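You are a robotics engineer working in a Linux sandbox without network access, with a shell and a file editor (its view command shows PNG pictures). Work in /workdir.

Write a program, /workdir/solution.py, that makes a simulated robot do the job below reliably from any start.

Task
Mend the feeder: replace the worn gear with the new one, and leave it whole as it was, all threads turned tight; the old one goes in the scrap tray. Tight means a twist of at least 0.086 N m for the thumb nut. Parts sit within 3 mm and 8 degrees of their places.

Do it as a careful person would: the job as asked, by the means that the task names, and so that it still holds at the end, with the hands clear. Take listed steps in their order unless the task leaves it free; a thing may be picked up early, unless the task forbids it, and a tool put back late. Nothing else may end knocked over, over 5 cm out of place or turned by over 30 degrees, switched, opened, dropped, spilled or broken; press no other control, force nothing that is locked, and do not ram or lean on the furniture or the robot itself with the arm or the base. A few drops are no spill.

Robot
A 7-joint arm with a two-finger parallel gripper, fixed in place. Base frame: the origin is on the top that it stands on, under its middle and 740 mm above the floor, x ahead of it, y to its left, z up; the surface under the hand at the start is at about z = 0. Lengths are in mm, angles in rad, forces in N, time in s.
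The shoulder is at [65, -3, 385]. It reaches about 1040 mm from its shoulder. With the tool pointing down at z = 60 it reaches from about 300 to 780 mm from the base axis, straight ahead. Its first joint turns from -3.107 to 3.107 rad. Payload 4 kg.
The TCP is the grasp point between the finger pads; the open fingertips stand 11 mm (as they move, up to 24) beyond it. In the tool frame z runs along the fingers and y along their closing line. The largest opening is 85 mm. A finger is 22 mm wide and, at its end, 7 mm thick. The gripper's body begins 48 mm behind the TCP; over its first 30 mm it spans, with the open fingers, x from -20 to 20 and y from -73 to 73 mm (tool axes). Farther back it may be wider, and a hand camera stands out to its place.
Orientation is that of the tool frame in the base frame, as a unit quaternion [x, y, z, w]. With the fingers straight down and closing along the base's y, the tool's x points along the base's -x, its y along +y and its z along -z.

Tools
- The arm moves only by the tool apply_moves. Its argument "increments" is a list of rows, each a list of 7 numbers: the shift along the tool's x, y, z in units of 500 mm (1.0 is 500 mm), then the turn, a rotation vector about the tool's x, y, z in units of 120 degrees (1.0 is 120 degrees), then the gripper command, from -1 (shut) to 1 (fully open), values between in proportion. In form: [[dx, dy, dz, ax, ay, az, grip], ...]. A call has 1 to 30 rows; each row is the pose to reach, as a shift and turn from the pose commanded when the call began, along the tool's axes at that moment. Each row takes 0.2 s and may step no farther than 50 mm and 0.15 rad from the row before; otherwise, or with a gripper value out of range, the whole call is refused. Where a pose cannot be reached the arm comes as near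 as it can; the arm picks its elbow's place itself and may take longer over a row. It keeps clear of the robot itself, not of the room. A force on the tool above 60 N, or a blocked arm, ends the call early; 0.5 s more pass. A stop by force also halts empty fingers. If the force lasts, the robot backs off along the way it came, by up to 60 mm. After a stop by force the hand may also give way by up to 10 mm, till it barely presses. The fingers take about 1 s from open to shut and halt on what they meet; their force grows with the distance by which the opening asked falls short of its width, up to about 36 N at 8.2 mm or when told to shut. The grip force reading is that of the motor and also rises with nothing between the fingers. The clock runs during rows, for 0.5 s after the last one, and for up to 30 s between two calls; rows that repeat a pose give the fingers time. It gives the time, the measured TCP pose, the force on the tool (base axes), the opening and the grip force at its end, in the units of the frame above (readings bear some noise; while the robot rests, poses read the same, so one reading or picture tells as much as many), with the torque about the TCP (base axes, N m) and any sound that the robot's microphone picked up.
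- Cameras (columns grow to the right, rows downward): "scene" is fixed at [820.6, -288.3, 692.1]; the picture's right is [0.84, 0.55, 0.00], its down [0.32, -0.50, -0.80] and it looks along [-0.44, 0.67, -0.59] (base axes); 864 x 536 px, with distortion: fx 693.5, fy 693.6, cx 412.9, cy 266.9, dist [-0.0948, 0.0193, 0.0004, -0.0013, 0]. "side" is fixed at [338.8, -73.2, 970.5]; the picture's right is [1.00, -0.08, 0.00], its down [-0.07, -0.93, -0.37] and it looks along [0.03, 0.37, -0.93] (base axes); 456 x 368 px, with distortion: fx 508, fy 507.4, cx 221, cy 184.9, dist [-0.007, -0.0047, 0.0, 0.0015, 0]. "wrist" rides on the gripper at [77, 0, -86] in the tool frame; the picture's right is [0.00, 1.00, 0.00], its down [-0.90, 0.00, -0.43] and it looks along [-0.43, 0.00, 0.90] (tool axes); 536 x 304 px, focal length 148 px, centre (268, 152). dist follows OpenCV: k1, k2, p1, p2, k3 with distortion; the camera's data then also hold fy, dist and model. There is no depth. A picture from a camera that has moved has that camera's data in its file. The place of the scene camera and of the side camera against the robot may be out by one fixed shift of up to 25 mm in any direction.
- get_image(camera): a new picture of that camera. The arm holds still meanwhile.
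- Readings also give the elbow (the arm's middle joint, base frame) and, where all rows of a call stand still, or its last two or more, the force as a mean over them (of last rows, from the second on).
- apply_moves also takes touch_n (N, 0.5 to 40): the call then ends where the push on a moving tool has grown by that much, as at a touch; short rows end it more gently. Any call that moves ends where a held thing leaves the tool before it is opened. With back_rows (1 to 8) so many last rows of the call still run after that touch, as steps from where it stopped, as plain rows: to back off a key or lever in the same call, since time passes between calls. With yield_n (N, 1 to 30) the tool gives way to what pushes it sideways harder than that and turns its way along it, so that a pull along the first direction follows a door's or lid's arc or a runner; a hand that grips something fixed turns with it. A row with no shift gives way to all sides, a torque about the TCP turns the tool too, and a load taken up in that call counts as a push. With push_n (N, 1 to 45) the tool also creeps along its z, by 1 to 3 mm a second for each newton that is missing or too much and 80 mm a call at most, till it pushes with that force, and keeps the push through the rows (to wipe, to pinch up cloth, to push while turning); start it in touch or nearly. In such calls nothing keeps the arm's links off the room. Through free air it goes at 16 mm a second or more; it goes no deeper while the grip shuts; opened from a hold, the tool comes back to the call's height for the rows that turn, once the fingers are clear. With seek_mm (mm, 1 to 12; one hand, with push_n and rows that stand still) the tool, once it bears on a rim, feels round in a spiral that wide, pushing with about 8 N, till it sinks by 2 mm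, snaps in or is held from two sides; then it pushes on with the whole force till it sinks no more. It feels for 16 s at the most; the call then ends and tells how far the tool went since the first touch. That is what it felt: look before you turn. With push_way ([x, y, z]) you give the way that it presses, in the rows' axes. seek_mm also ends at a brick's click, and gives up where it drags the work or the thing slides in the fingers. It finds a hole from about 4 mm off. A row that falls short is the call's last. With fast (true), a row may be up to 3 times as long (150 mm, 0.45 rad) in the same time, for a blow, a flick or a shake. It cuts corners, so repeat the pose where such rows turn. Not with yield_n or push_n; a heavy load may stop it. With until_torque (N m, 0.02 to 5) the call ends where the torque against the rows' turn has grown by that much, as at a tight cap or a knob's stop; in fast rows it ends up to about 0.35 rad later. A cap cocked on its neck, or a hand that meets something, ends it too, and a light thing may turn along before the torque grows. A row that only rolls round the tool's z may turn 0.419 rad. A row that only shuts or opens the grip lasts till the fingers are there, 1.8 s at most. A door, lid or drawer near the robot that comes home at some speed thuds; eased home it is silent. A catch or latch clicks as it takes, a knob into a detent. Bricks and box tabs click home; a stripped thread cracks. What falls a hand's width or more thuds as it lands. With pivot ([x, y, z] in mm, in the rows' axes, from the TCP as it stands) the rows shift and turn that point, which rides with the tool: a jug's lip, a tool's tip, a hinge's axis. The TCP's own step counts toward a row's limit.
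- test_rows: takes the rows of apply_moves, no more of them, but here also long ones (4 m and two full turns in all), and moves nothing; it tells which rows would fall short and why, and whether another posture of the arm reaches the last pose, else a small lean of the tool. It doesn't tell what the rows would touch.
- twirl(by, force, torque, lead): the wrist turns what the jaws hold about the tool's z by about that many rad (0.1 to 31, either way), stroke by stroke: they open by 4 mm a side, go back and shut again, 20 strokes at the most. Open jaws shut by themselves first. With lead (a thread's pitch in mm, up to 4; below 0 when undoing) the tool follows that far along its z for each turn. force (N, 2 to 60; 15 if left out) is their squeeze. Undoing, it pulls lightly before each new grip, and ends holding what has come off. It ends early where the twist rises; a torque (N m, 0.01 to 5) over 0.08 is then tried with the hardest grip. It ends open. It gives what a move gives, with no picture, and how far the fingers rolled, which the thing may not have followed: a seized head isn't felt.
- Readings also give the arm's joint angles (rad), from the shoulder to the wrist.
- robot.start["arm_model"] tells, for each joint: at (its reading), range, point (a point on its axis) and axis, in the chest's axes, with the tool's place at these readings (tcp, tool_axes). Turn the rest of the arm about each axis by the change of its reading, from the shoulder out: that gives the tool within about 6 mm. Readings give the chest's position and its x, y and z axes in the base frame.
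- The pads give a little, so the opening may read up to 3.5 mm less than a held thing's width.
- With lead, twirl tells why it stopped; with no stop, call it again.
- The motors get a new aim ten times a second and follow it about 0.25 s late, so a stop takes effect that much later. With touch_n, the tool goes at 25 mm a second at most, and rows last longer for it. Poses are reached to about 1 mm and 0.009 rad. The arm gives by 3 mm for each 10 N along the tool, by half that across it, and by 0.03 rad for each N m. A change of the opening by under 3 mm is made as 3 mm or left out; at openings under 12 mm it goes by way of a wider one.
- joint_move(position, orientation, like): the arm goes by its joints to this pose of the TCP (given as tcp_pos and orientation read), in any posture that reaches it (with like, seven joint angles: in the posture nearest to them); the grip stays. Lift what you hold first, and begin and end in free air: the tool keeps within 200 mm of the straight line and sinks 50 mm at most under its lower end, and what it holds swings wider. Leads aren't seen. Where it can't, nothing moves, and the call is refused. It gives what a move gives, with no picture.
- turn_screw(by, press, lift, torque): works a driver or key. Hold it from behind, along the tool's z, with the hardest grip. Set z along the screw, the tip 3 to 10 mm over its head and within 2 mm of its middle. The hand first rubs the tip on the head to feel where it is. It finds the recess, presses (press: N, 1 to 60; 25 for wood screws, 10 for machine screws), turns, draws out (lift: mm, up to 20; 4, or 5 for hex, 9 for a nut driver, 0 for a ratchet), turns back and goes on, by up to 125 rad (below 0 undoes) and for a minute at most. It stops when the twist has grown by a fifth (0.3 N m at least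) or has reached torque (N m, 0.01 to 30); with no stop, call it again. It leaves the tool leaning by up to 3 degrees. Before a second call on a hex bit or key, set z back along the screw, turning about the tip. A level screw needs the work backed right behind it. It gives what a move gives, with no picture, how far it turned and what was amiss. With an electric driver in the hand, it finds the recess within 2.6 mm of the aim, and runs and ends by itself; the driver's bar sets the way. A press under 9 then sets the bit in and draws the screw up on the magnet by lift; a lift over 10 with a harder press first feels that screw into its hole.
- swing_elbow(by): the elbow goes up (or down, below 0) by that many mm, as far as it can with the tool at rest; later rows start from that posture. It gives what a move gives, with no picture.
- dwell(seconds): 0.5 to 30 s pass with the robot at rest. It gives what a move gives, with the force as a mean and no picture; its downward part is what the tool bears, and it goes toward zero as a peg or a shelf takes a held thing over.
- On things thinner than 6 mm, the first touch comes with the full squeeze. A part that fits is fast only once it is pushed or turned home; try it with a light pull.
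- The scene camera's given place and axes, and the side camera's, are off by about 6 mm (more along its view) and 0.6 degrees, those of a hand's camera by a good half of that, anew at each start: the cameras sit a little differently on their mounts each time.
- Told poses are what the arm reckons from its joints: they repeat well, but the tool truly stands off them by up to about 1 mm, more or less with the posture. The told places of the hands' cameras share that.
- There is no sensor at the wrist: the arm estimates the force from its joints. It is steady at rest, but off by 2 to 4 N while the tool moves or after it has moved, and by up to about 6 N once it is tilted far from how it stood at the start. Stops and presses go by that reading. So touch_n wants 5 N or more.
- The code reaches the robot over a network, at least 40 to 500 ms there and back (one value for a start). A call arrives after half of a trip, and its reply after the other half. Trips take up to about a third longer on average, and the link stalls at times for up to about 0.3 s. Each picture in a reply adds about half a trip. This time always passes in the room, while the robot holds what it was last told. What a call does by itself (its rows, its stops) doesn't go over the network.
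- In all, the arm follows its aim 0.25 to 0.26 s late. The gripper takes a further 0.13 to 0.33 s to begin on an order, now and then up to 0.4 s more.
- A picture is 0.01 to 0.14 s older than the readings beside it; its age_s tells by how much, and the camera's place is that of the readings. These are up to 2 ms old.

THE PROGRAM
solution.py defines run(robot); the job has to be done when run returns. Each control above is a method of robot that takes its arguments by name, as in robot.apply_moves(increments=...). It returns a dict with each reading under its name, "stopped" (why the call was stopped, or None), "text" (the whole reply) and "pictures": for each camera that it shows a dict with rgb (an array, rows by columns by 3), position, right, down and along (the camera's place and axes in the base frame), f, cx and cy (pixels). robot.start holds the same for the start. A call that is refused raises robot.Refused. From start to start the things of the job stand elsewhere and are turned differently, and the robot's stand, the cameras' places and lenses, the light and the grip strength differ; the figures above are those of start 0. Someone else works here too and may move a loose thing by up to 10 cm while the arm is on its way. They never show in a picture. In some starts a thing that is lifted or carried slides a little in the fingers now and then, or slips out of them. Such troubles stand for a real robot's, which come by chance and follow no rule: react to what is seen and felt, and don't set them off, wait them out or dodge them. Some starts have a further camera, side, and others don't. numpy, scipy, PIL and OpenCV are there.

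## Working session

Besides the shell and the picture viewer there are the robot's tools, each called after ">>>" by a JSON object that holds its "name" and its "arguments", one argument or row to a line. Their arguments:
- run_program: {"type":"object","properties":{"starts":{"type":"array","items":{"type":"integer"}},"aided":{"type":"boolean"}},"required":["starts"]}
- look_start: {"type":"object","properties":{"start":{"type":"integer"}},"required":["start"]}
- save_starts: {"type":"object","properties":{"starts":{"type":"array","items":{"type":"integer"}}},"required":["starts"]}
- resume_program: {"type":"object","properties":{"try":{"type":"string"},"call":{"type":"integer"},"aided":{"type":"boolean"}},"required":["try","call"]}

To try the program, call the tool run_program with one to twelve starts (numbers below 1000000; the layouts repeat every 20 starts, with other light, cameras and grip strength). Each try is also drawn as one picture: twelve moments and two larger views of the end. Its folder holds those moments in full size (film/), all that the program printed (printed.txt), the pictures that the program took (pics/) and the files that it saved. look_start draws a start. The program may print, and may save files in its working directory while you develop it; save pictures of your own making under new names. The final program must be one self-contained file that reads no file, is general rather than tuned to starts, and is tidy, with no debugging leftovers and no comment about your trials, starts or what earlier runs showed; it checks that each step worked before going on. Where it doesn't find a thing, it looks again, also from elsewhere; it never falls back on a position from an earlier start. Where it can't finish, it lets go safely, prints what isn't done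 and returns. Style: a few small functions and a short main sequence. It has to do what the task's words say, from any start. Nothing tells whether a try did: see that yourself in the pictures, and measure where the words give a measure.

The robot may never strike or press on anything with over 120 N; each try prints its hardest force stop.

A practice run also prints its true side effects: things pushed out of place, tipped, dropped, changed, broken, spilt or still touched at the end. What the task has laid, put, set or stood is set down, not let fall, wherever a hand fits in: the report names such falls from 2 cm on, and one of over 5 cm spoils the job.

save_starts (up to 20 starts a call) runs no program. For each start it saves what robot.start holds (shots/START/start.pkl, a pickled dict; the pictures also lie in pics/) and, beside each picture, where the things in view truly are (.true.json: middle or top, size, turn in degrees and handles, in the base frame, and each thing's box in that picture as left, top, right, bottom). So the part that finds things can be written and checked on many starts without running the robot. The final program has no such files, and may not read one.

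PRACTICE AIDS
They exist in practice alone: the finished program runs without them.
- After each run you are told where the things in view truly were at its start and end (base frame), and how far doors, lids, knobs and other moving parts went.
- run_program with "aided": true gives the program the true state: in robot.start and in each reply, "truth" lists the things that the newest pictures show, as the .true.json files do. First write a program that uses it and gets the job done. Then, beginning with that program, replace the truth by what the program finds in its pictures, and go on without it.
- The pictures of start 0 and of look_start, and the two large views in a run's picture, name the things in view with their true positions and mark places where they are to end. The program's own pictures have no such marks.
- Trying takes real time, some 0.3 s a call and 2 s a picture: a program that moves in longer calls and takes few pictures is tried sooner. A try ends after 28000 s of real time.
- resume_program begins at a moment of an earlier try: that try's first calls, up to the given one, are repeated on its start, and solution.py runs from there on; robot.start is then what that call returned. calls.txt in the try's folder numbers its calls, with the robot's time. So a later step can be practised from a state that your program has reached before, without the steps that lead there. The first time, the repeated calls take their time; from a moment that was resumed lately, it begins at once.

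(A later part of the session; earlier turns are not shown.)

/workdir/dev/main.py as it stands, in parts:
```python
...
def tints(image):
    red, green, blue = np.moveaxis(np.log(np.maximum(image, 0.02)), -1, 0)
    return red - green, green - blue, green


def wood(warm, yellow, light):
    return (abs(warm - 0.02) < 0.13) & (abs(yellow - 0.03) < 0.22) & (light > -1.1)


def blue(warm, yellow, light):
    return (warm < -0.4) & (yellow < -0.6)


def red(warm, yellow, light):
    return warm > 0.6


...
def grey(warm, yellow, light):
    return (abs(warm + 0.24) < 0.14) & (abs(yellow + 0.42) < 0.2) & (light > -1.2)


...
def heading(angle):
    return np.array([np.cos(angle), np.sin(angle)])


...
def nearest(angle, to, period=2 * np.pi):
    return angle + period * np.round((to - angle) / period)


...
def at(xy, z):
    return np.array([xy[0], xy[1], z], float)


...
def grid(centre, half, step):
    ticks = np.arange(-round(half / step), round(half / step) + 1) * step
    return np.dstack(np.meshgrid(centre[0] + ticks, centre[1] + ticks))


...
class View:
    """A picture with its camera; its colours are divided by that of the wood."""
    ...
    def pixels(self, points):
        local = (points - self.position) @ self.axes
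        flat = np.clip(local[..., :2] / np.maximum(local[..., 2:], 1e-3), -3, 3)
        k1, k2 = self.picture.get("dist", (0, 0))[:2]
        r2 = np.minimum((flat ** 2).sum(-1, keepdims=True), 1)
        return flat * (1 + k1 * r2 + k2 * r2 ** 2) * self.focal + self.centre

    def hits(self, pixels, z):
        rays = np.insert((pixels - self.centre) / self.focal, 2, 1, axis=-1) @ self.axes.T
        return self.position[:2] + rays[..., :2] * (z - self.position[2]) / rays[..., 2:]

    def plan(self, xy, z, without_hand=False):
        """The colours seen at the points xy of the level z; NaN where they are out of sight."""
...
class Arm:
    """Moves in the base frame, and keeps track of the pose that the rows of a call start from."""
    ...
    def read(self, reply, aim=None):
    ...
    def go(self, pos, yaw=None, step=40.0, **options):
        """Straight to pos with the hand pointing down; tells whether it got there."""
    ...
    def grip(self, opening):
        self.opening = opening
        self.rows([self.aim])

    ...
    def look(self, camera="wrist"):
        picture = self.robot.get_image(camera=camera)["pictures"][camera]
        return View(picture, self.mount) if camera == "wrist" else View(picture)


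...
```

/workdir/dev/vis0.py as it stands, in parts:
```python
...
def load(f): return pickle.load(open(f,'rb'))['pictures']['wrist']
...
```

```bash
cd /workdir && cat dev/wrap.py; cat dev/show.sh; cat dev/sum.py; cat dev/mont.py; ls runs dev
```

```text
# ======================= development wrapper =======================
import pickle, traceback
np.set_printoptions(precision=2, suppress=True, linewidth=250)
_LOG = open('log.txt', 'w')
def note(*a):
    print('      #', *[np.round(x, 3) if isinstance(x, (float, np.floating)) else x for x in a], file=_LOG, flush=True)
class _Proxy:
    def __init__(s, r): s.r = r; s.start = r.start; s.Refused = r.Refused; s.n = 0; s.k = 0; s.last = r.start
    def __getattr__(s, name):
        fn = getattr(s.r, name)
        def call(**kw):
            import sys
            f = sys._getframe(1); chain = []
            while f and f.f_code.co_name not in ('_run', 'run'):
                chain.append(f.f_code.co_name); f = f.f_back
            who = '<'.join([c for c in chain if c not in ('rows', 'go', 'look', '<lambda>', 'attempt')][:3])
            try: rep = fn(**kw)
            except Exception as e:
                print(name, who, 'REFUSED', e, file=_LOG, flush=True); raise
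            s.n += 1
            if name == 'get_image':
                s.k += 1
                pic = rep['pictures'][kw['camera']]
                pickle.dump(dict(pic=pic, truth=rep.get('truth'), who=who, state={k: v for k, v in s.last.items() if k not in ('pictures', 'truth', 'text')}), open(f'v{s.k:03d}.pkl', 'wb'))
                T = [(x['name'].split()[0][:4], *[int(v) for v in x['centre']], int(x['yaw']), int(x['tilt'])) for x in rep.get('truth') or [] if 'centre' in x and x['name'] != 'leaflet']
                print(f'{s.n:3d} v{s.k:03d}', who, *T, file=_LOG, flush=True)
                return rep
            s.last = rep
            R = Rot.from_quat(rep['orientation']).as_matrix()
            opts = {k: (np.round(v, 2).tolist() if not isinstance(v, (str, bool)) else v) for k, v in kw.items() if k not in ('increments', 'position', 'orientation', 'like')}
            extra = {k: v for k, v in rep.items() if k in ('fingers rolled', 'strokes', 'the tool went since the first touch') or 'sound' in k or 'heard' in k}
            J = rep['joint angles']
            print(f"{s.n:3d} {name[:5]}{len(kw.get('increments', []))} {who} t{rep['clock']:.0f} p{rep['tcp_pos']} y{np.degrees(np.arctan2(R[1,0],R[0,0])):.1f} tl{np.degrees(R[:2,2]).round(1)} F{rep['contact_force']} Tz{rep['wrist_torque'][2]} w{rep['grip_width']}/{rep['finger_force']:.0f} j3 {J[2]:.1f} j7 {J[6]:.1f}", opts or '', extra or '', ('STOP ' + str(rep['stopped'])[:150]) if rep['stopped'] else '', file=_LOG, flush=True)
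            known = {'stopped','text','clock','tcp_pos','orientation','contact_force','wrist_torque','grip_width','finger_force','joint angles','elbow',"joints allow a turn about the tool's z of",'chest position','chest axes',"truth","pictures","mean force",'fingers rolled','strokes','the tool went since the first touch','stops so far'}
            more = {k: v for k, v in rep.items() if k not in known and not k.startswith('stopped')}
            if more: print('      MORE', str(more)[:300], file=_LOG, flush=True)
            return rep
        return call
_read = Arm.read
def _read2(self, reply, aim=None):
    _read(self, reply, aim)
    if aim and not self.stopped:
        print('ERR', *(self.pos - aim[0]).round(2), *(aim[1].inv() * self.turn).as_rotvec(degrees=True).round(2), file=open('err.txt', 'a'))
Arm.read = _read2
_run = run
def run(robot):
    try:
        _run(_Proxy(robot))
    except Exception:
        traceback.print_exc(file=_LOG); print(traceback.format_exc()[-100:])
        p = _Proxy(robot); p.k = 900; p.get_image(camera='wrist'); p.get_image(camera='scene')
    _LOG.flush()
#!/bin/bash
# show.sh run [regex] : compact log
sed -E 's/np.float64//g; s/, /,/g; s/; the commanded pose is now the measured one//; s/apply//; s/ +/ /g' runs/$1/log.txt | grep -E "${2:-.}" | cut -c1-${3:-260}
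import sys,re,glob,numpy as np
for d in sys.argv[1:]:
    L=open(d+'/log.txt').read().replace('np.float64','')
    out=[]
    for l in L.splitlines():
        l=l.strip()
        m=re.match(r'# (in_hand|fit2|fit) (new gear|worn gear|fan|thumb nut) (.*)',l)
        if m:
            v=[float(x) for x in re.findall(r'-?\d+\.?\d*(?:e-?\d+)?',m[3])]
            out.append((f'{m[2][:3]}({v[0]:.1f},{v[1]:.1f})' if m[1]=='in_hand' else f'{"=" if m[1]=="fit" else ">"}{v[0]:.1f}'))
        m=re.match(r'# inspect (.*?) \[(.*?)\] \[(.*?)\] \[(.*?)\] (.*)',l)
        if m:
            a,c=[np.array(m[k].split(),float) for k in (2,4)]; out.append(f'|i{np.linalg.norm(a-c):.1f}/{float(m[5]):.1f}')
        if 'left the tool' in l: out.append('SLIP')
    print(d[-8:],' '.join(out))
import sys, cv2, numpy as np
out, cols, sc = sys.argv[1], int(sys.argv[2]), float(sys.argv[3])
args = sys.argv[4:]
crop=None
if args[0].startswith('crop='):
    crop=[int(x) for x in args[0][5:].split(',')]; args=args[1:]
ims=[]
for f in args:
    im=cv2.imread(f)
    if crop: im=im[crop[1]:crop[3],crop[0]:crop[2]]
    im=cv2.resize(im,None,fx=sc,fy=sc,interpolation=cv2.INTER_CUBIC if sc>1 else cv2.INTER_AREA)
    cv2.putText(im,'/'.join(f.split('/')[-2:])[-32:],(4,14),0,0.45,(0,255,255),1)
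    ims.append(im)
h=max(i.shape[0] for i in ims); w=max(i.shape[1] for i in ims)
ims=[np.pad(i,((0,h-i.shape[0]),(0,w-i.shape[1]),(0,0))) for i in ims]
while len(ims)%cols: ims.append(np.zeros_like(ims[0]))
cv2.imwrite(out,np.vstack([np.hstack(ims[r:r+cols]) for r in range(0,len(ims),cols)]))
dev:
base.py
e1.py
e10.py
e2.py
e3.py
e4.py
e5.py
e6.py
e7.py
e8.py
e9.py
main.py
mont.py
show.sh
st1.py
sum.py
t1.py
t2.py
t3.py
vis0.py
wrap.py
x1.py
x2.py

runs:
002_start0
003_start0
004_start0
005_start0
006_start0
007_start0
008_start0
009_start0
010_start0
011_start0
011_start1
011_start2
011_start3
011_start4
011_start5
011_start6
011_start7
011_start8
011_start9
012_start0
013_start0
013_start7
014_start1
014_start10
014_start11
014_start14
014_start2
014_start3
014_start4
014_start5
014_start6
014_start7
014_start8
014_start9
015_start0
016_start2
017_start2
018_start2
019_start19
```

View /workdir/start0/pics/000_scene.png

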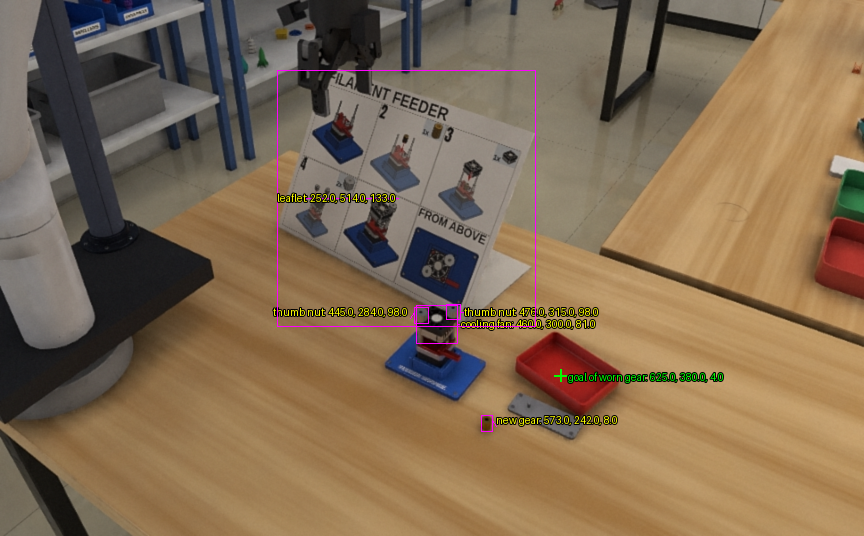

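```bash
cd /workdir && ls runs/014_start1 | head -30; ls runs/014_start1/film; cat shots/0/pics/*scene*.true.json | head -120; ls shots/0 shots/0/pics
```

```text
calls.txt
err.txt
film
film.png
log.txt
mount.npy
pics
printed.txt
solution.py
v001.pkl
v002.pkl
v003.pkl
v004.pkl
v005.pkl
v006.pkl
v007.pkl
v008.pkl
v009.pkl
v010.pkl
v011.pkl
v012.pkl
v013.pkl
v014.pkl
v015.pkl
v016.pkl
v017.pkl
v018.pkl
v019.pkl
v020.pkl
v021.pkl
00_0s.png
01_18s.png
02_40s.png
03_53s.png
04_248s.png
05_277s.png
06_479s.png
07_537s.png
08_631s.png
09_795s.png
10_1003s.png
11_1056s.png
{"time_s": 0.0, "things": [{"name": "new gear", "centre": [573.0, 242.0, 8.0], "size": [11.0, 11.0, 15.0], "yaw": 66.0, "tilt": 0, "foot_top_z": [0.0, 15.0], "box": [481, 415, 492, 431]}, {"name": "cooling fan", "centre": [460.0, 300.0, 81.0], "size": [40.0, 40.0, 21.0], "yaw": 0.0, "tilt": 0, "foot_top_z": [70.0, 91.0], "box": [416, 305, 457, 343]}, {"name": "thumb nut", "centre": [476.0, 315.0, 98.0], "size": [17.0, 18.0, 14.0], "yaw": 0.0, "tilt": 0, "foot_top_z": [91.0, 105.0], "box": [446, 304, 460, 319]}, {"name": "thumb nut", "centre": [445.0, 284.0, 98.0], "size": [17.0, 18.0, 14.0], "yaw": 0.0, "tilt": 0, "foot_top_z": [91.0, 105.0], "box": [414, 307, 428, 323]}, {"name": "scrap tray", "top": [625.0, 380.0, 4.0], "size": [110.0, 80.0], "yaw": 165.0}, {"name": "leaflet", "centre": [252.0, 514.0, 133.0], "size": [420.0, 193.0, 265.0], "yaw": -6.0, "tilt": 0, "foot_top_z": [0.0, 265.0], "box": [277, 70, 535, 326]}]}shots/0:
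pics
start.pkl

shots/0/pics:
000_scene.json
000_scene.png
000_scene.true.json
000_side.json
000_side.png
000_side.true.json
000_wrist.json
000_wrist.png
000_wrist.true.json
```

```bash
cd /workdir && for s in 6 8 10; do echo == $s; dev/show.sh 014_start$s . 200 | grep -v Traceback | grep -v '^ *File' | grep -E '^ ?[0-9]+ |#' | tail -9; cat runs/014_start$s/printed.txt | tail -3; done
```

```text
== 6
 51 24 unscrew t470 p[515.2,-112.9,151.0] y29.5 tl[ 0. -0.1] F[0.0,0.2,0.2] Tz-0.05 w17.0/37 j3 -0.2 j7 0.6 
 52 6 unscrew t472 p[515.4,-113.0,150.8] y-12.2 tl[0. 0.1] F[-0.6,0.0,0.6] Tz-0.02 w17.0/37 j3 0.0 j7 0.1 
 53 5 travel<look_down<put_by t474 p[353.6,-34.0,150.5] y-12.1 tl[0. 0.1] F[1.7,1.1,0.3] Tz-0.15 w17.0/37 j3 0.0 j7 -0.0 
 54 v013 look_down<put_by ('new',493,-180,8,10,0) ('cool',537,-113,81,-45,0) ('thum',429,-176,7,120,0) ('thum',353,-34,127,149,1) ('scra',554,-272,13,27,0)
 55 11 travel<set_down<put_by t476 p[408.0,-45.4,78.1] y41.5 tl[-0.4 0.1] F[-1.1,0.6,2.7] Tz-0.05 w0.0/27 j3 -0.1 j7 0.5 STOP stopped in row 8: the held thing left the tool
 56 3 travel<set_down<put_by t477 p[429.1,-49.6,50.6] y63.1 tl[0. 0.] F[-0.3,-0.4,1.4] Tz-0.01 w0.0/27 j3 -0.2 j7 0.7 
 57 1 travel<set_down<put_by t478 p[429.6,-50.0,42.2] y63.2 tl[0. 0.] F[0.6,-0.1,2.0] Tz0.01 w0.0/27 j3 -0.1 j7 0.7 
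 1 v901 
 2 v902 
try(f"the {part.name} is not in the fingers")
<run_path>.Retry: the thumb nut is not in the fingers

== 8
 96 1 grip<grasp<pick_up t566 p[639.4,-303.8,31.0] y44.9 tl[0.1 0.3] F[0.0,0.0,0.8] Tz-0.03 w11.5/41 j3 -0.2 j7 1.2 
 97 v020 in_hand<grasp<pick_up ('new',639,-305,8,89,0) ('cool',459,-200,11,-105,0) ('thum',509,-257,7,118,0) ('thum',465,-85,7,-78,0) ('scra',735,-190,13,123,0)
 # in_hand new gear [-0.58 0.23 16. ] 1.187
 98 3 pick_up t567 p[639.0,-303.2,61.1] y45.0 tl[ 0.2 -0.2] F[0.3,1.0,-2.7] Tz-0.07 w11.5/5 j3 -0.2 j7 1.1 
 99 3 travel<fit_on t569 p[640.1,-303.9,150.1] y45.0 tl[ 0.1 -0.2] F[-0.1,0.2,-0.3] Tz-0.06 w0.0/34 j3 -0.2 j7 1.2 STOP stopped in row 3: the held thing left the tool
100 13 travel<fit_on t572 p[572.2,-147.3,150.6] y-45.0 tl[-0. -0.1] F[0.1,-0.4,-1.1] Tz-0.08 w0.0/33 j3 0.2 j7 -0.4 
101 1 travel<fit_on t573 p[572.0,-147.7,140.1] y-45.0 tl[-0.1 0. ] F[-0.2,-0.3,1.0] Tz-0.02 w0.0/33 j3 0.2 j7 -0.4 
 1 v901 ('new',642,-308,8,90,0) ('cool',459,-200,11,-105,0) ('thum',509,-257,7,118,0) ('thum',465,-85,7,-78,0) ('worn',735,-191,12,-45,0) ('scra',735,-190,13,123,0)
 2 v902 ('new',642,-308,8,90,0) ('cool',459,-200,11,-105,0) ('thum',509,-257,7,118,0) ('thum',465,-85,7,-78,0) ('worn',735,-191,12,-45,0) ('scra',735,-190,13,123,0)
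etry(f"the {part.name} is not in the fingers")
<run_path>.Retry: the new gear is not in the fingers

== 10
 50 3 unscrew t465 p[409.6,-6.6,150.3] y-141.6 tl[-0.1 -0.1] F[-0.3,0.2,-0.4] Tz-0.07 w17.2/40 j3 -1.0 j7 2.8 
 51 24 unscrew t470 p[409.4,-7.1,150.1] y48.7 tl[-0.3 0. ] F[0.7,1.1,1.3] Tz0.08 w17.2/40 j3 -0.3 j7 0.6 
 52 7 unscrew t472 p[410.1,-6.5,150.3] y-0.7 tl[0. 0.1] F[-0.8,0.6,2.2] Tz-0.03 w17.2/40 j3 -0.0 j7 -0.0 
 53 4 travel<look_down<put_by t474 p[400.7,-150.0,150.5] y-0.6 tl[ 0. -0.] F[0.2,0.7,1.1] Tz0.18 w17.2/40 j3 -0.1 j7 0.3 
 54 v013 look_down<put_by ('new',349,-128,8,-37,0) ('cool',431,-7,81,-45,0) ('thum',407,-130,7,110,0) ('thum',400,-150,128,125,0) ('scra',640,-67,13,-45,0)
 55 5 travel<set_down<put_by t476 p[476.9,-151.9,45.1] y29.1 tl[0.1 0.1] F[-0.3,-0.2,1.2] Tz0.02 w16.4/0 j3 -0.1 j7 0.6 
 56 1 travel<set_down<put_by t477 p[476.9,-151.7,42.6] y29.7 tl[-0.1 0.2] F[-0.8,0.1,1.4] Tz0.17 w0.0/30 j3 -0.1 j7 0.6 STOP stopped in row 1: the held thing left the tool
 1 v901 ('new',349,-128,8,-37,0) ('cool',431,-7,81,-45,0) ('thum',407,-130,7,110,0) ('thum',476,-152,7,155,0) ('worn',431,-7,59,-45,0) ('scra',640,-67,13,-45,0)
 2 v902 ('new',349,-128,8,-37,0) ('cool',431,-7,81,-45,0) ('thum',407,-130,7,110,0) ('thum',476,-152,7,155,0) ('worn',431,-7,59,-45,0) ('scra',640,-67,13,-45,0)
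    raise Retry("the way down is blocked")
<run_path>.Retry: the way down is blocked
```

```bash
cd /workdir && dev/show.sh 014_start1 '^ ?[0-9]+ v' 60 | awk '{print $1,$2,$3}' | tr '\n' ';'; ls runs/014_start1/pics | head -5; tail -3 runs/014_start1/calls.txt
```

```text
4 v001 find_feeder;6 v002 find_feeder;9 v003 measure_feeder;11 v004 measure_feeder;13 v005 measure_feeder;15 v006 measure_feeder;17 v007 measure_feeder;19 v008 measure_feeder;22 v009 survey;24 v010 survey;26 v011 survey;37 v012 look_down<put_by;54 v013 look_down<put_by;65 v014 in_hand<grasp<take_off;68 v015 look_down<put_by;79 v016 in_hand<grasp<take_off;82 v017 look_down<scrap;91 v018 look_down<inspect<locate;94 v019 pick_up;97 v020 in_hand<grasp<pick_up;102 v021 in_hand<fit_on;111 v022 look_down<inspect<locate;113 v023 pick_up;116 v024 in_hand<grasp<pick_up;121 v025 in_hand<fit_on;130 v026 look_down<inspect<locate;132 v027 pick_up;135 v028 in_hand<grasp<pick_up;140 v029 in_hand<fit_on<screw_on;150 v030 screw_on;153 v031 look_down<inspect<locate;155 v032 pick_up;158 v033 in_hand<grasp<pick_up;163 v034 in_hand<fit_on<screw_on;173 v035 screw_on;175 v036 ('new',410,300,59,-10,0);000_scene.json
000_scene.png
000_side.json
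000_side.png
000_wrist.json
173 1054.0 s get_image
174 1055.6 s apply_moves
175 1055.9 s get_image
```

```bash
cd /workdir && dev/show.sh 014_start1 . 170 | sed -n '/^ 8[0-9] /p;/^ 9[01] /p'; cat dev/x1.py | head -40
cat > dev/x3.py <<'EOF'


def run(robot):
    arm = Arm(robot)
    rng = np.random.default_rng()
    def truth():
        arm.go(at(arm.pos, 200))
        arm.go(at(HOME, 300), 0.6)
        return [x for x in robot.get_image(camera='wrist')['truth'] if 'centre' in x]
    sizes = {'thumb nut': (17, 29.5), 'new gear': (11.5, 31.3), 'cooling fan': (40, 31.4)}
    HOME = np.array([380, 170])
    T = truth()
    for k in range(16):
        ok = [x for x in T if x['name'] in sizes and abs(x['tilt']) < 5 and x['centre'][2] < 13 and all(y is x or y['name'] == 'leaflet' or np.linalg.norm(np.subtract(x['centre'], y['centre'])[:2]) > 40 for y in T)]
        if not ok: break
        x = ok[k % len(ok)]
        w, hold = sizes[x['name']]
        yaw = nearest(np.radians(x['yaw']), 0.5, np.pi / 2)
        arm.opening = w + 16
        arm.go(at(x['centre'], 150), yaw); arm.go(at(x['centre'], hold), step=20); arm.grip(0)
        z = rng.choice([100, 150]); step = rng.choice([20, 40])
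        arm.go(at(x['centre'], z))
        for _ in range(1000):
            to = np.array([rng.uniform(330, 620), rng.uniform(-120, 130)])
            if np.linalg.norm(to - x['centre'][:2]) > 130 and all(np.linalg.norm(to - y['centre'][:2]) > 80 for y in T): break
        way = (to - arm.pos[:2]) / np.linalg.norm(to - arm.pos[:2])
        arm.go(at(to - way * step * 5, z))
        pos, turn = arm.aim
        rows = [[*turn.inv().apply(at(way * step * (i + 1), 0)) / 500, 0, 0, 0, (-1 if i < 1 else (w + 8) / 42.5 - 1)] for i in range(8)]
        arm.read(robot.apply_moves(increments=np.array(rows).tolist()))
        T = truth()
        y = min([y for y in T if y['name'] == x['name']], key=lambda y: np.linalg.norm(to - y['centre'][:2]))
        print(x['name'][:5], z, step, np.round(y['centre'][:2] - to), y['centre'][2], y['tilt'])
EOF
cat dev/main.py dev/x3.py dev/wrap.py > solution.py
```

```text
 80 12 take_off t547 p[410.6,299.4,150.4] y0.2 tl[-0.1 -0. ] F[-1.5,-0.6,0.4] Tz0.06 w11.5/30 j3 0.0 j7 -0.7 
 81 4 travel<look_down<scrap t549 p[451.0,403.9,199.1] y0.2 tl[ 0.2 -0.5] F[-1.9,-0.6,0.1] Tz0.15 w11.5/29 j3 0.1 j7 -0.8 
 82 v017 look_down<scrap ('new',428,386,8,64,0) ('cool',296,249,11,165,0) ('thum',348,191,7,110,0) ('thum',473,191,7,84,0) ('worn',451,404,176,0,0) ('scra',522,399,13,-16
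 83 4 travel<set_down<scrap t552 p[523.3,398.1,85.5] y0.2 tl[0.1 0.1] F[-1.2,-0.7,1.1] Tz-0.04 w11.5/30 j3 0.1 j7 -0.7 
 84 2 travel<set_down<scrap t553 p[523.4,398.7,48.5] y0.3 tl[0.1 0.2] F[-1.7,1.0,3.2] Tz0.06 w11.5/29 j3 0.1 j7 -0.7 
 85 10 set_down<scrap t556 p[523.7,398.4,35.9] y0.3 tl[-0. 0.1] F[-1.3,-0.2,1.8] Tz0.11 w11.5/29 j3 0.1 j7 -0.7 {'touch_n': 6.0} STOP stopped in row 10: the force on the 
 86 1 grip<let_go<set_down t557 p[523.5,398.3,35.9] y0.3 tl[-0. 0.1] F[-1.2,-0.2,1.3] Tz0.09 w25.5/0 j3 0.1 j7 -0.7 
 87 5 let_go<set_down<scrap t559 p[522.9,397.5,70.6] y0.3 tl[0.1 0.1] F[-0.1,0.1,0.4] Tz0.02 w25.5/0 j3 0.1 j7 -0.7 
 88 2 travel<look_down<inspect t560 p[522.6,397.6,149.7] y0.2 tl[0.1 0. ] F[0.4,-1.2,0.0] Tz0.05 w25.5/0 j3 0.1 j7 -0.7 
 89 5 travel<look_down<inspect t563 p[349.7,386.3,151.1] y0.2 tl[0.2 0. ] F[-0.1,-1.7,0.6] Tz0.08 w25.5/0 j3 0.1 j7 -0.9 
 90 2 travel<look_down<inspect t564 p[350.6,386.9,109.8] y0.2 tl[ 0.1 -0.1] F[-0.5,-1.1,1.4] Tz0.09 w25.5/0 j3 0.1 j7 -0.9 
 91 v018 look_down<inspect<locate ('new',428,386,8,64,0) ('cool',296,249,11,165,0) ('thum',348,191,7,110,0) ('thum',473,191,7,84,0) ('worn',524,399,12,0,0) ('scra',522,39

def run(robot):
    arm = Arm(robot)
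    gear, worn, fan, nuts = new_parts()
    bench = measure_feeder(arm, fan, *find_feeder(arm))
    survey(arm, bench)
    stud = bench.centre + turned(STUDS[0], bench.yaw)
    arm.opening = 29
    def ang():
        t = robot.get_image(camera='wrist')['truth']
        n = min([x for x in t if x['name']=='thumb nut'], key=lambda x: np.linalg.norm(np.array(x['centre'][:2])-stud))
        return n['yaw']
    def home():
        arm.go(at(stud, 120), azimuth(stud)); arm.raise_elbow()
    travel(arm, bench, at(stud, 135), azimuth(stud)); home()
    note('A0', ang())
    for T in (0.04, 0.06, 0.086, 0.1, 0.13, 0.13, 0.16, 0.2, 0.25, 0.3, 0.4, 0.5):
        arm.twirl(by=-2.0, lead=-PITCH); a = ang(); home()
        arm.twirl(by=8, lead=PITCH, torque=T)
        note('RES', T, a, ang(), arm.reply['fingers rolled'], arm.reply['strokes'], arm.stopped, arm.reply['text'][-200:].replace('\n','|') if T>0.35 else ''); home()
    arm.go(at(stud, 200))
```

>>> {"name": "resume_program", "arguments": {
  "try": "014_start1",
  "call": 88,
  "aided": true
}}

```text
start 1: the program ran to its end; ended at 740 s after 93 calls; force stops 0; side effects: none; picture: runs/020_start1/film.png
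truly, at the start (base frame, mm): new gear middle [428.0, 386.0, 8.0], turned 64.0 degrees; cooling fan middle [410.0, 300.0, 81.0], turned 0.0 degrees; thumb nut middle [426.0, 315.0, 98.0], turned 0.0 degrees; thumb nut middle [395.0, 284.0, 98.0], turned 0.0 degrees; worn gear middle [410.0, 300.0, 59.0], turned 0.0 degrees; scrap tray top [522.0, 399.0, 4.0], turned -162.0 degrees; leaflet middle [310.0, 579.0, 133.0], turned 0.0 degrees; scrap tray middle [522.0, 399.0, 13.0], turned -162.0 degrees
truly, at the end (base frame, mm): new gear middle [517.0, 80.0, 6.0], turned 46.0 degrees; cooling fan middle [568.0, 35.0, 20.0], turned -139.0 degrees; thumb nut middle [347.0, 62.0, 9.0], turned 63.0 degrees; thumb nut middle [487.0, 34.0, 9.0], turned 67.0 degrees; worn gear middle [524.0, 399.0, 12.0], turned 0.0 degrees; scrap tray top [522.0, 399.0, 4.0], turned -162.0 degrees; scrap tray middle [522.0, 399.0, 13.0], turned -162.0 degrees
new g 100 40 [-53. 107.] 8.0 0
cooli 150 20 [-33.  71.] 11.0 0
thumb 150 40 [-53. 124.] 9.0 90
new g 100 20 [10. 10.] 8.0 0
cooli 150 20 [-3. -4.] 20.0 90
thumb 150 40 [-14.  82.] 9.0 90
new g 150 40 [  -0. -101.] 8.0 0
new g 150 20 [-46.  22.] 8.0 0
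new g 100 40 [97.  3.] 8.0 0
new g 100 20 [-31. -44.] 6.0 90
```

```bash
cd /workdir && cat > dev/x4.py <<'EOF'


def run(robot):
    arm = Arm(robot)
    arm.opening = 40
    for xy in ((517, 80), (568, 35), (347, 62), (487, 34)):
        xy = np.array(xy, float)
        for yaw in (0.0, 1.57):
            arm.go(at(arm.pos, 110))
            arm.go(at(xy - 77 * heading(yaw), 110), yaw)
            arm.look()
            arm.go(at(xy, 75), yaw)
            arm.look()
EOF
cat dev/main.py dev/x4.py dev/wrap.py > solution.py; tail -1 runs/020_start1/calls.txt
```

```text
181 740.1 s get_image
```

>>> {"name": "resume_program", "arguments": {
  "try": "020_start1",
  "call": 181,
  "aided": true
}}

```text
start 1: the program ran to its end; ended at 799 s after 40 calls; force stops 0; side effects: none; picture: runs/021_start1/film.png
truly, at the start (base frame, mm): new gear middle [428.0, 386.0, 8.0], turned 64.0 degrees; cooling fan middle [410.0, 300.0, 81.0], turned 0.0 degrees; thumb nut middle [426.0, 315.0, 98.0], turned 0.0 degrees; thumb nut middle [395.0, 284.0, 98.0], turned 0.0 degrees; worn gear middle [410.0, 300.0, 59.0], turned 0.0 degrees; scrap tray top [522.0, 399.0, 4.0], turned -162.0 degrees; leaflet middle [310.0, 579.0, 133.0], turned 0.0 degrees; scrap tray middle [522.0, 399.0, 13.0], turned -162.0 degrees
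truly, at the end (base frame, mm): new gear middle [517.0, 80.0, 6.0], turned 46.0 degrees; cooling fan middle [568.0, 35.0, 20.0], turned -139.0 degrees; thumb nut middle [347.0, 62.0, 9.0], turned 63.0 degrees; thumb nut middle [487.0, 34.0, 9.0], turned 67.0 degrees; worn gear middle [524.0, 399.0, 12.0], turned 0.0 degrees; scrap tray top [522.0, 399.0, 4.0], turned -162.0 degrees; scrap tray middle [522.0, 399.0, 13.0], turned -162.0 degrees
```

```bash
cd /workdir && cat > dev/t4.py <<'EOF'
import sys, pickle, glob, cv2, numpy as np
sys.path.insert(0,'dev'); from main import *
mount=np.load('runs/014_start1/mount.npy')
tiles=[]
P=[(517,80,6),(568,35,20),(347,62,9),(487,34,9)]
for k,f in enumerate(sorted(glob.glob('runs/021_start1/v0*.pkl'))):
    d=pickle.load(open(f,'rb')); v=View(d['pic'],mount)
    u=v.pixels(np.array(P[k//4],float)).round().astype(int)
    h=32 if k//4==1 else 20
    t=cv2.resize(d['pic']['rgb'][u[1]-h:u[1]+h,u[0]-h:u[0]+h,::-1],(240,240),interpolation=cv2.INTER_CUBIC)
    tiles.append(t)
cv2.imwrite('/tmp/a.png',np.vstack([np.hstack(tiles[r:r+4]) for r in range(0,16,4)]))
EOF
python3 dev/t4.py
```

```text
(no output)
```

View /tmp/a.png

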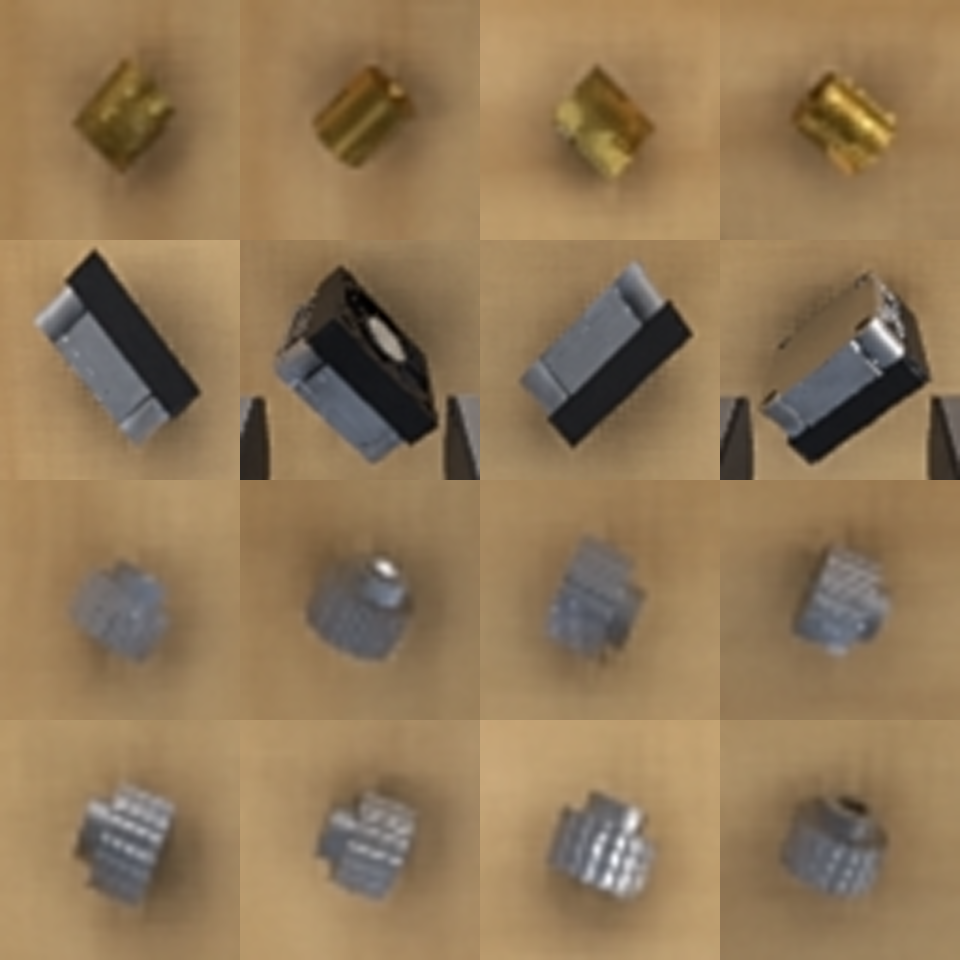

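```bash
cd /workdir && cat > dev/t5.py <<'EOF'
import sys, pickle, glob, cv2, numpy as np, time
sys.path.insert(0,'dev'); from main import *
np.set_printoptions(precision=2, suppress=True)
mount=np.load('runs/014_start1/mount.npy')
views=[View(pickle.load(open(f,'rb'))['pic'],mount) for f in sorted(glob.glob('runs/021_start1/v0*.pkl'))]
P=[(517,80,6),(568,35,20),(347,62,9),(487,34,9)]
rows=[]
for k,(p,c) in enumerate(zip(P,(brass,black,grey,grey))):
    r=[]
    for v in views[4*k:4*k+4]:
        xy=grid(p,40 if k==1 else 20,0.5 if k==1 else 0.25)
        col=v.plan(xy,p[2]); t=tints(col)
        im=np.clip(col*np.array([170,140,95]),0,255).astype(np.uint8)[...,::-1].copy()
        m=np.zeros_like(im); m[wood(*t)]=(0,80,120); m[grey(*t)]=(255,100,100); m[c(*t)]=(255,255,255)
        r+= [im,m]
    rows.append(np.hstack(r))
cv2.imwrite('/tmp/a.png',np.vstack(rows))
EOF
python3 dev/t5.py
```

```text
(no output)
```

View /tmp/a.png

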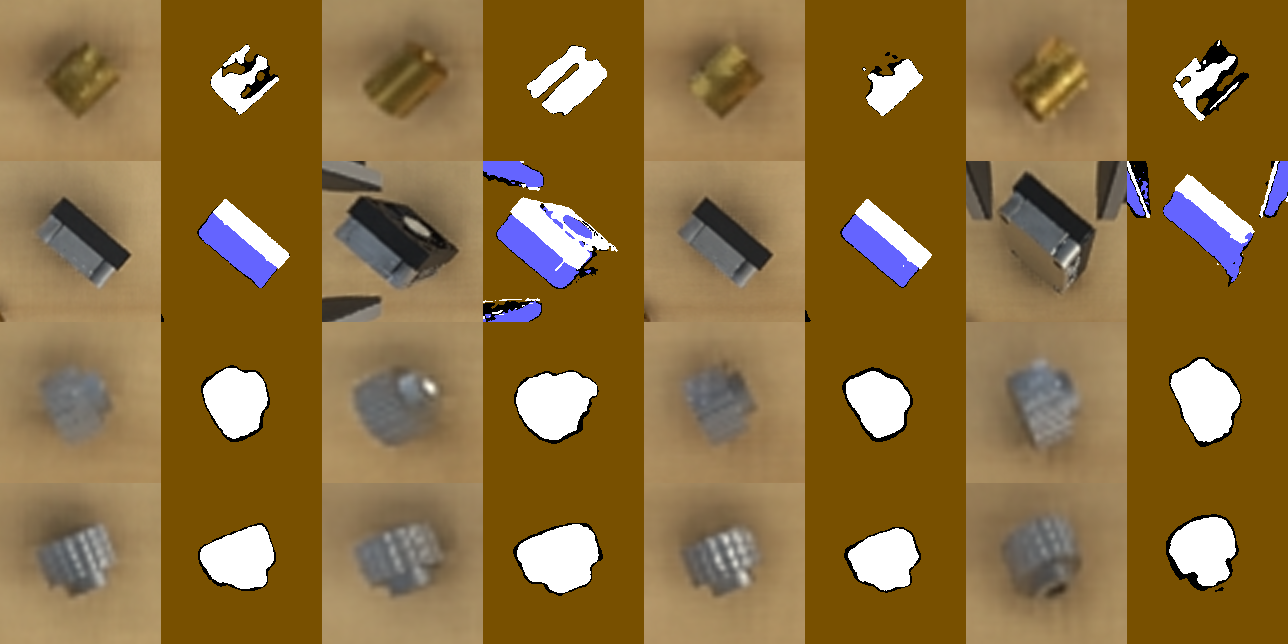

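```bash
cd /workdir && cat > dev/t6.py <<'EOF'
import sys, pickle, glob, cv2, numpy as np, time
sys.path.insert(0,'dev'); from main import *
np.set_printoptions(precision=2, suppress=True)
mount=np.load('runs/014_start1/mount.npy')
views=[View(pickle.load(open(f,'rb'))['pic'],mount) for f in sorted(glob.glob('runs/021_start1/v0*.pkl'))]
P=[(517,80,6),(568,35,20),(347,62,9),(487,34,9)]
def fit_pose(views, width, height, solids, guess, floor):
    step, half = 0.5, width + 12
    square = width > 30
    rim = np.exp(2j * np.pi * (np.arange(n := 4 if square else 16) + 0.5) / n) / np.cos(np.pi / n)
    shades = [tints(view.plan(grid(guess, half + 8, step), floor)) for view in views]
    fits = []
    for tilt in (0, np.pi / 2, np.pi):
        middle = at(guess, floor + (width if tilt == np.pi / 2 else height) / 2)
        for way in np.radians(np.arange(0, 360, 10)):
            turn, score = Rot.from_euler("yz", [tilt, way]), 0
            bodies = [(middle + turn.apply([(r * c.real, r * c.imag, z - height / 2) for c in rim for z in ends]), colour) for r, *ends, colour in solids]
            for view, shade in zip(views, shades):
                free = np.ones((int(2 * half / step) + 1,) * 2, np.float32)
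                strange = ~(wood(*shade) | blue(*shade) | red(*shade))
                for corners, colour in sorted(bodies, key=lambda body: np.linalg.norm(body[0].mean(0) - view.position)):
                    hull = cv2.convexHull(np.int32((view.hits(view.pixels(corners), floor) - guess + half) / step * 16))
                    stencil = cv2.fillConvexPoly(np.zeros_like(free), hull, 1, shift=4) * free
                    free -= stencil
                    score = score + cv2.matchTemplate(np.float32(0.3 * colour(*shade) + 0.7 * strange - 0.5), stencil, cv2.TM_CCORR)
            fits.append((score.max() * step ** 2 / len(views), tilt, way, grid(guess, 8, step).reshape(-1, 2)[score.argmax()]))
    return fits
G=(11.5,15,[(5.5,0,15,brass)]); F=(40,21,[(20,0,11,grey),(20,11,21,black)])
def N(r=4.7,h=4.5,R=8.7): return (17,14,[(r,0,h,grey),(R,h,14,grey)])
def show(fits):
    out=[]
    for t in (0,np.pi/2,np.pi):
        b=max([f for f in fits if f[1]==t],key=lambda f:f[0]); out.append(f'{b[0]:.1f} {np.degrees(b[2]):.0f} {b[3]}')
        if t==np.pi/2: out.append('opp %.1f'%max(f[0] for f in fits if f[1]==t and np.cos(f[2]-b[2])<0.7))
    print(' | '.join(out))
for k,m in enumerate((G,F,N(),N())):
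    for sel in ([0,1,2,3],[0,1],[0,3],[1,3]):
        t=time.time(); show(fit_pose([views[4*k+i] for i in sel],*m,np.array(P[k][:2])+1.0,0))
    print(time.time()-t)
for r,h,R in ((4,4,8.7),(5,4,8.7),(4,5,8.7),(4.5,4,9),(4.5,4,8.5),(4.5,3,8.7),(4.5,5,9)):
    print(r,h,R,[round(max(f[0] for f in fit_pose(views[4*k:4*k+4],*N(r,h,R),np.array(P[k][:2])+1.0,0)),1) for k in (2,3)])
EOF
python3 dev/t6.py
```

```text
35.2 0 [518.  81.] | 45.3 140 [518.  80.] | opp 45.3 | 35.2 0 [518.  81.]
40.6 70 [518.5  80. ] | 54.0 140 [518.  80.] | opp 54.0 | 40.6 70 [518.5  80. ]
33.0 0 [516.  81.] | 42.8 140 [517.5  80. ] | opp 42.8 | 33.0 0 [516.  81.]
38.9 0 [518.5  80.5] | 58.5 140 [518.  80.] | opp 58.5 | 38.9 0 [518.5  80.5]
0.18935489654541016
-34.5 80 [567.  33.] | 502.6 310 [568.  35.] | opp 169.0 | 20.3 10 [566.   34.5]
108.6 60 [562.5  36. ] | 623.3 310 [568.5  35.5] | opp 285.0 | 152.1 70 [561.5  37. ]
-106.2 20 [569.  29.] | 393.6 310 [568.5  35.5] | opp 64.6 | -28.8 20 [568.5  30. ]
94.2 40 [561.   29.5] | 475.9 310 [568.5  35. ] | opp 130.8 | 134.8 40 [561.5  30. ]
0.8385457992553711
99.7 0 [346.  62.] | 113.7 150 [346.5  61.5] | opp 102.4 | 97.1 10 [345.  62.]
107.3 0 [346.  62.] | 118.9 150 [346.5  61.5] | opp 111.7 | 108.4 10 [344.5  62.5]
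103.1 0 [346.  62.] | 117.2 150 [347.  61.] | opp 105.7 | 103.7 70 [346.  61.]
109.5 80 [346.   62.5] | 123.5 160 [347.   61.5] | opp 115.8 | 100.3 20 [344.5  61.5]
0.420640230178833
95.8 40 [486.  32.] | 112.2 250 [487.   33.5] | opp 99.9 | 94.1 70 [486.  32.]
108.4 40 [486.  32.] | 127.4 250 [486.5  33.5] | opp 110.9 | 108.4 20 [485.5  32.5]
90.6 80 [486.  32.] | 102.8 250 [486.5  33.5] | opp 96.2 | 90.3 20 [486.  31.]
101.9 80 [486.  32.] | 118.4 250 [486.5  33.5] | opp 116.0 | 100.8 70 [485.   31.5]
0.42181968688964844
4 4 8.7 [np.float32(112.9), np.float32(112.3)]
5 4 8.7 [np.float32(113.0), np.float32(111.2)]
4 5 8.7 [np.float32(113.4), np.float32(112.5)]
4.5 4 9 [np.float32(110.0), np.float32(109.4)]
4.5 4 8.5 [np.float32(114.0), np.float32(113.2)]
4.5 3 8.7 [np.float32(111.3), np.float32(108.8)]
4.5 5 9 [np.float32(111.0), np.float32(110.0)]
```

```bash
cd /workdir && cat > dev/t7.py <<'EOF'
import sys, pickle, glob, cv2, numpy as np, time
sys.path.insert(0,'dev'); from main import *
mount=np.load('runs/014_start1/mount.npy')
def T(n,c,z,h=36):
    d=pickle.load(open(f'runs/014_start1/v{n:03d}.pkl','rb')); v=View(d['pic'],mount)
    u=v.pixels(at(c,z)).round().astype(int)
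    im=np.pad(d['pic']['rgb'],((60,60),(60,60),(0,0)))[u[1]+60-h:u[1]+60+h,u[0]+60-h:u[0]+60+h,::-1]
    return cv2.resize((255*(im/255)**0.7).astype(np.uint8),(320,320),interpolation=cv2.INTER_CUBIC)
C=(410,300)
t=[T(4,C,91),T(14,C,91,44),T(16,C,60),T(21,C,60),T(22,(296,249),21,24),T(23,(296,249),15,36),T(19,(428,386),8,18),T(35,C,91,44)]
cv2.imwrite('/tmp/a.png',np.vstack([np.hstack(t[:4]),np.hstack(t[4:])]))
EOF
python3 dev/t7.py
```

```text
(no output)
```

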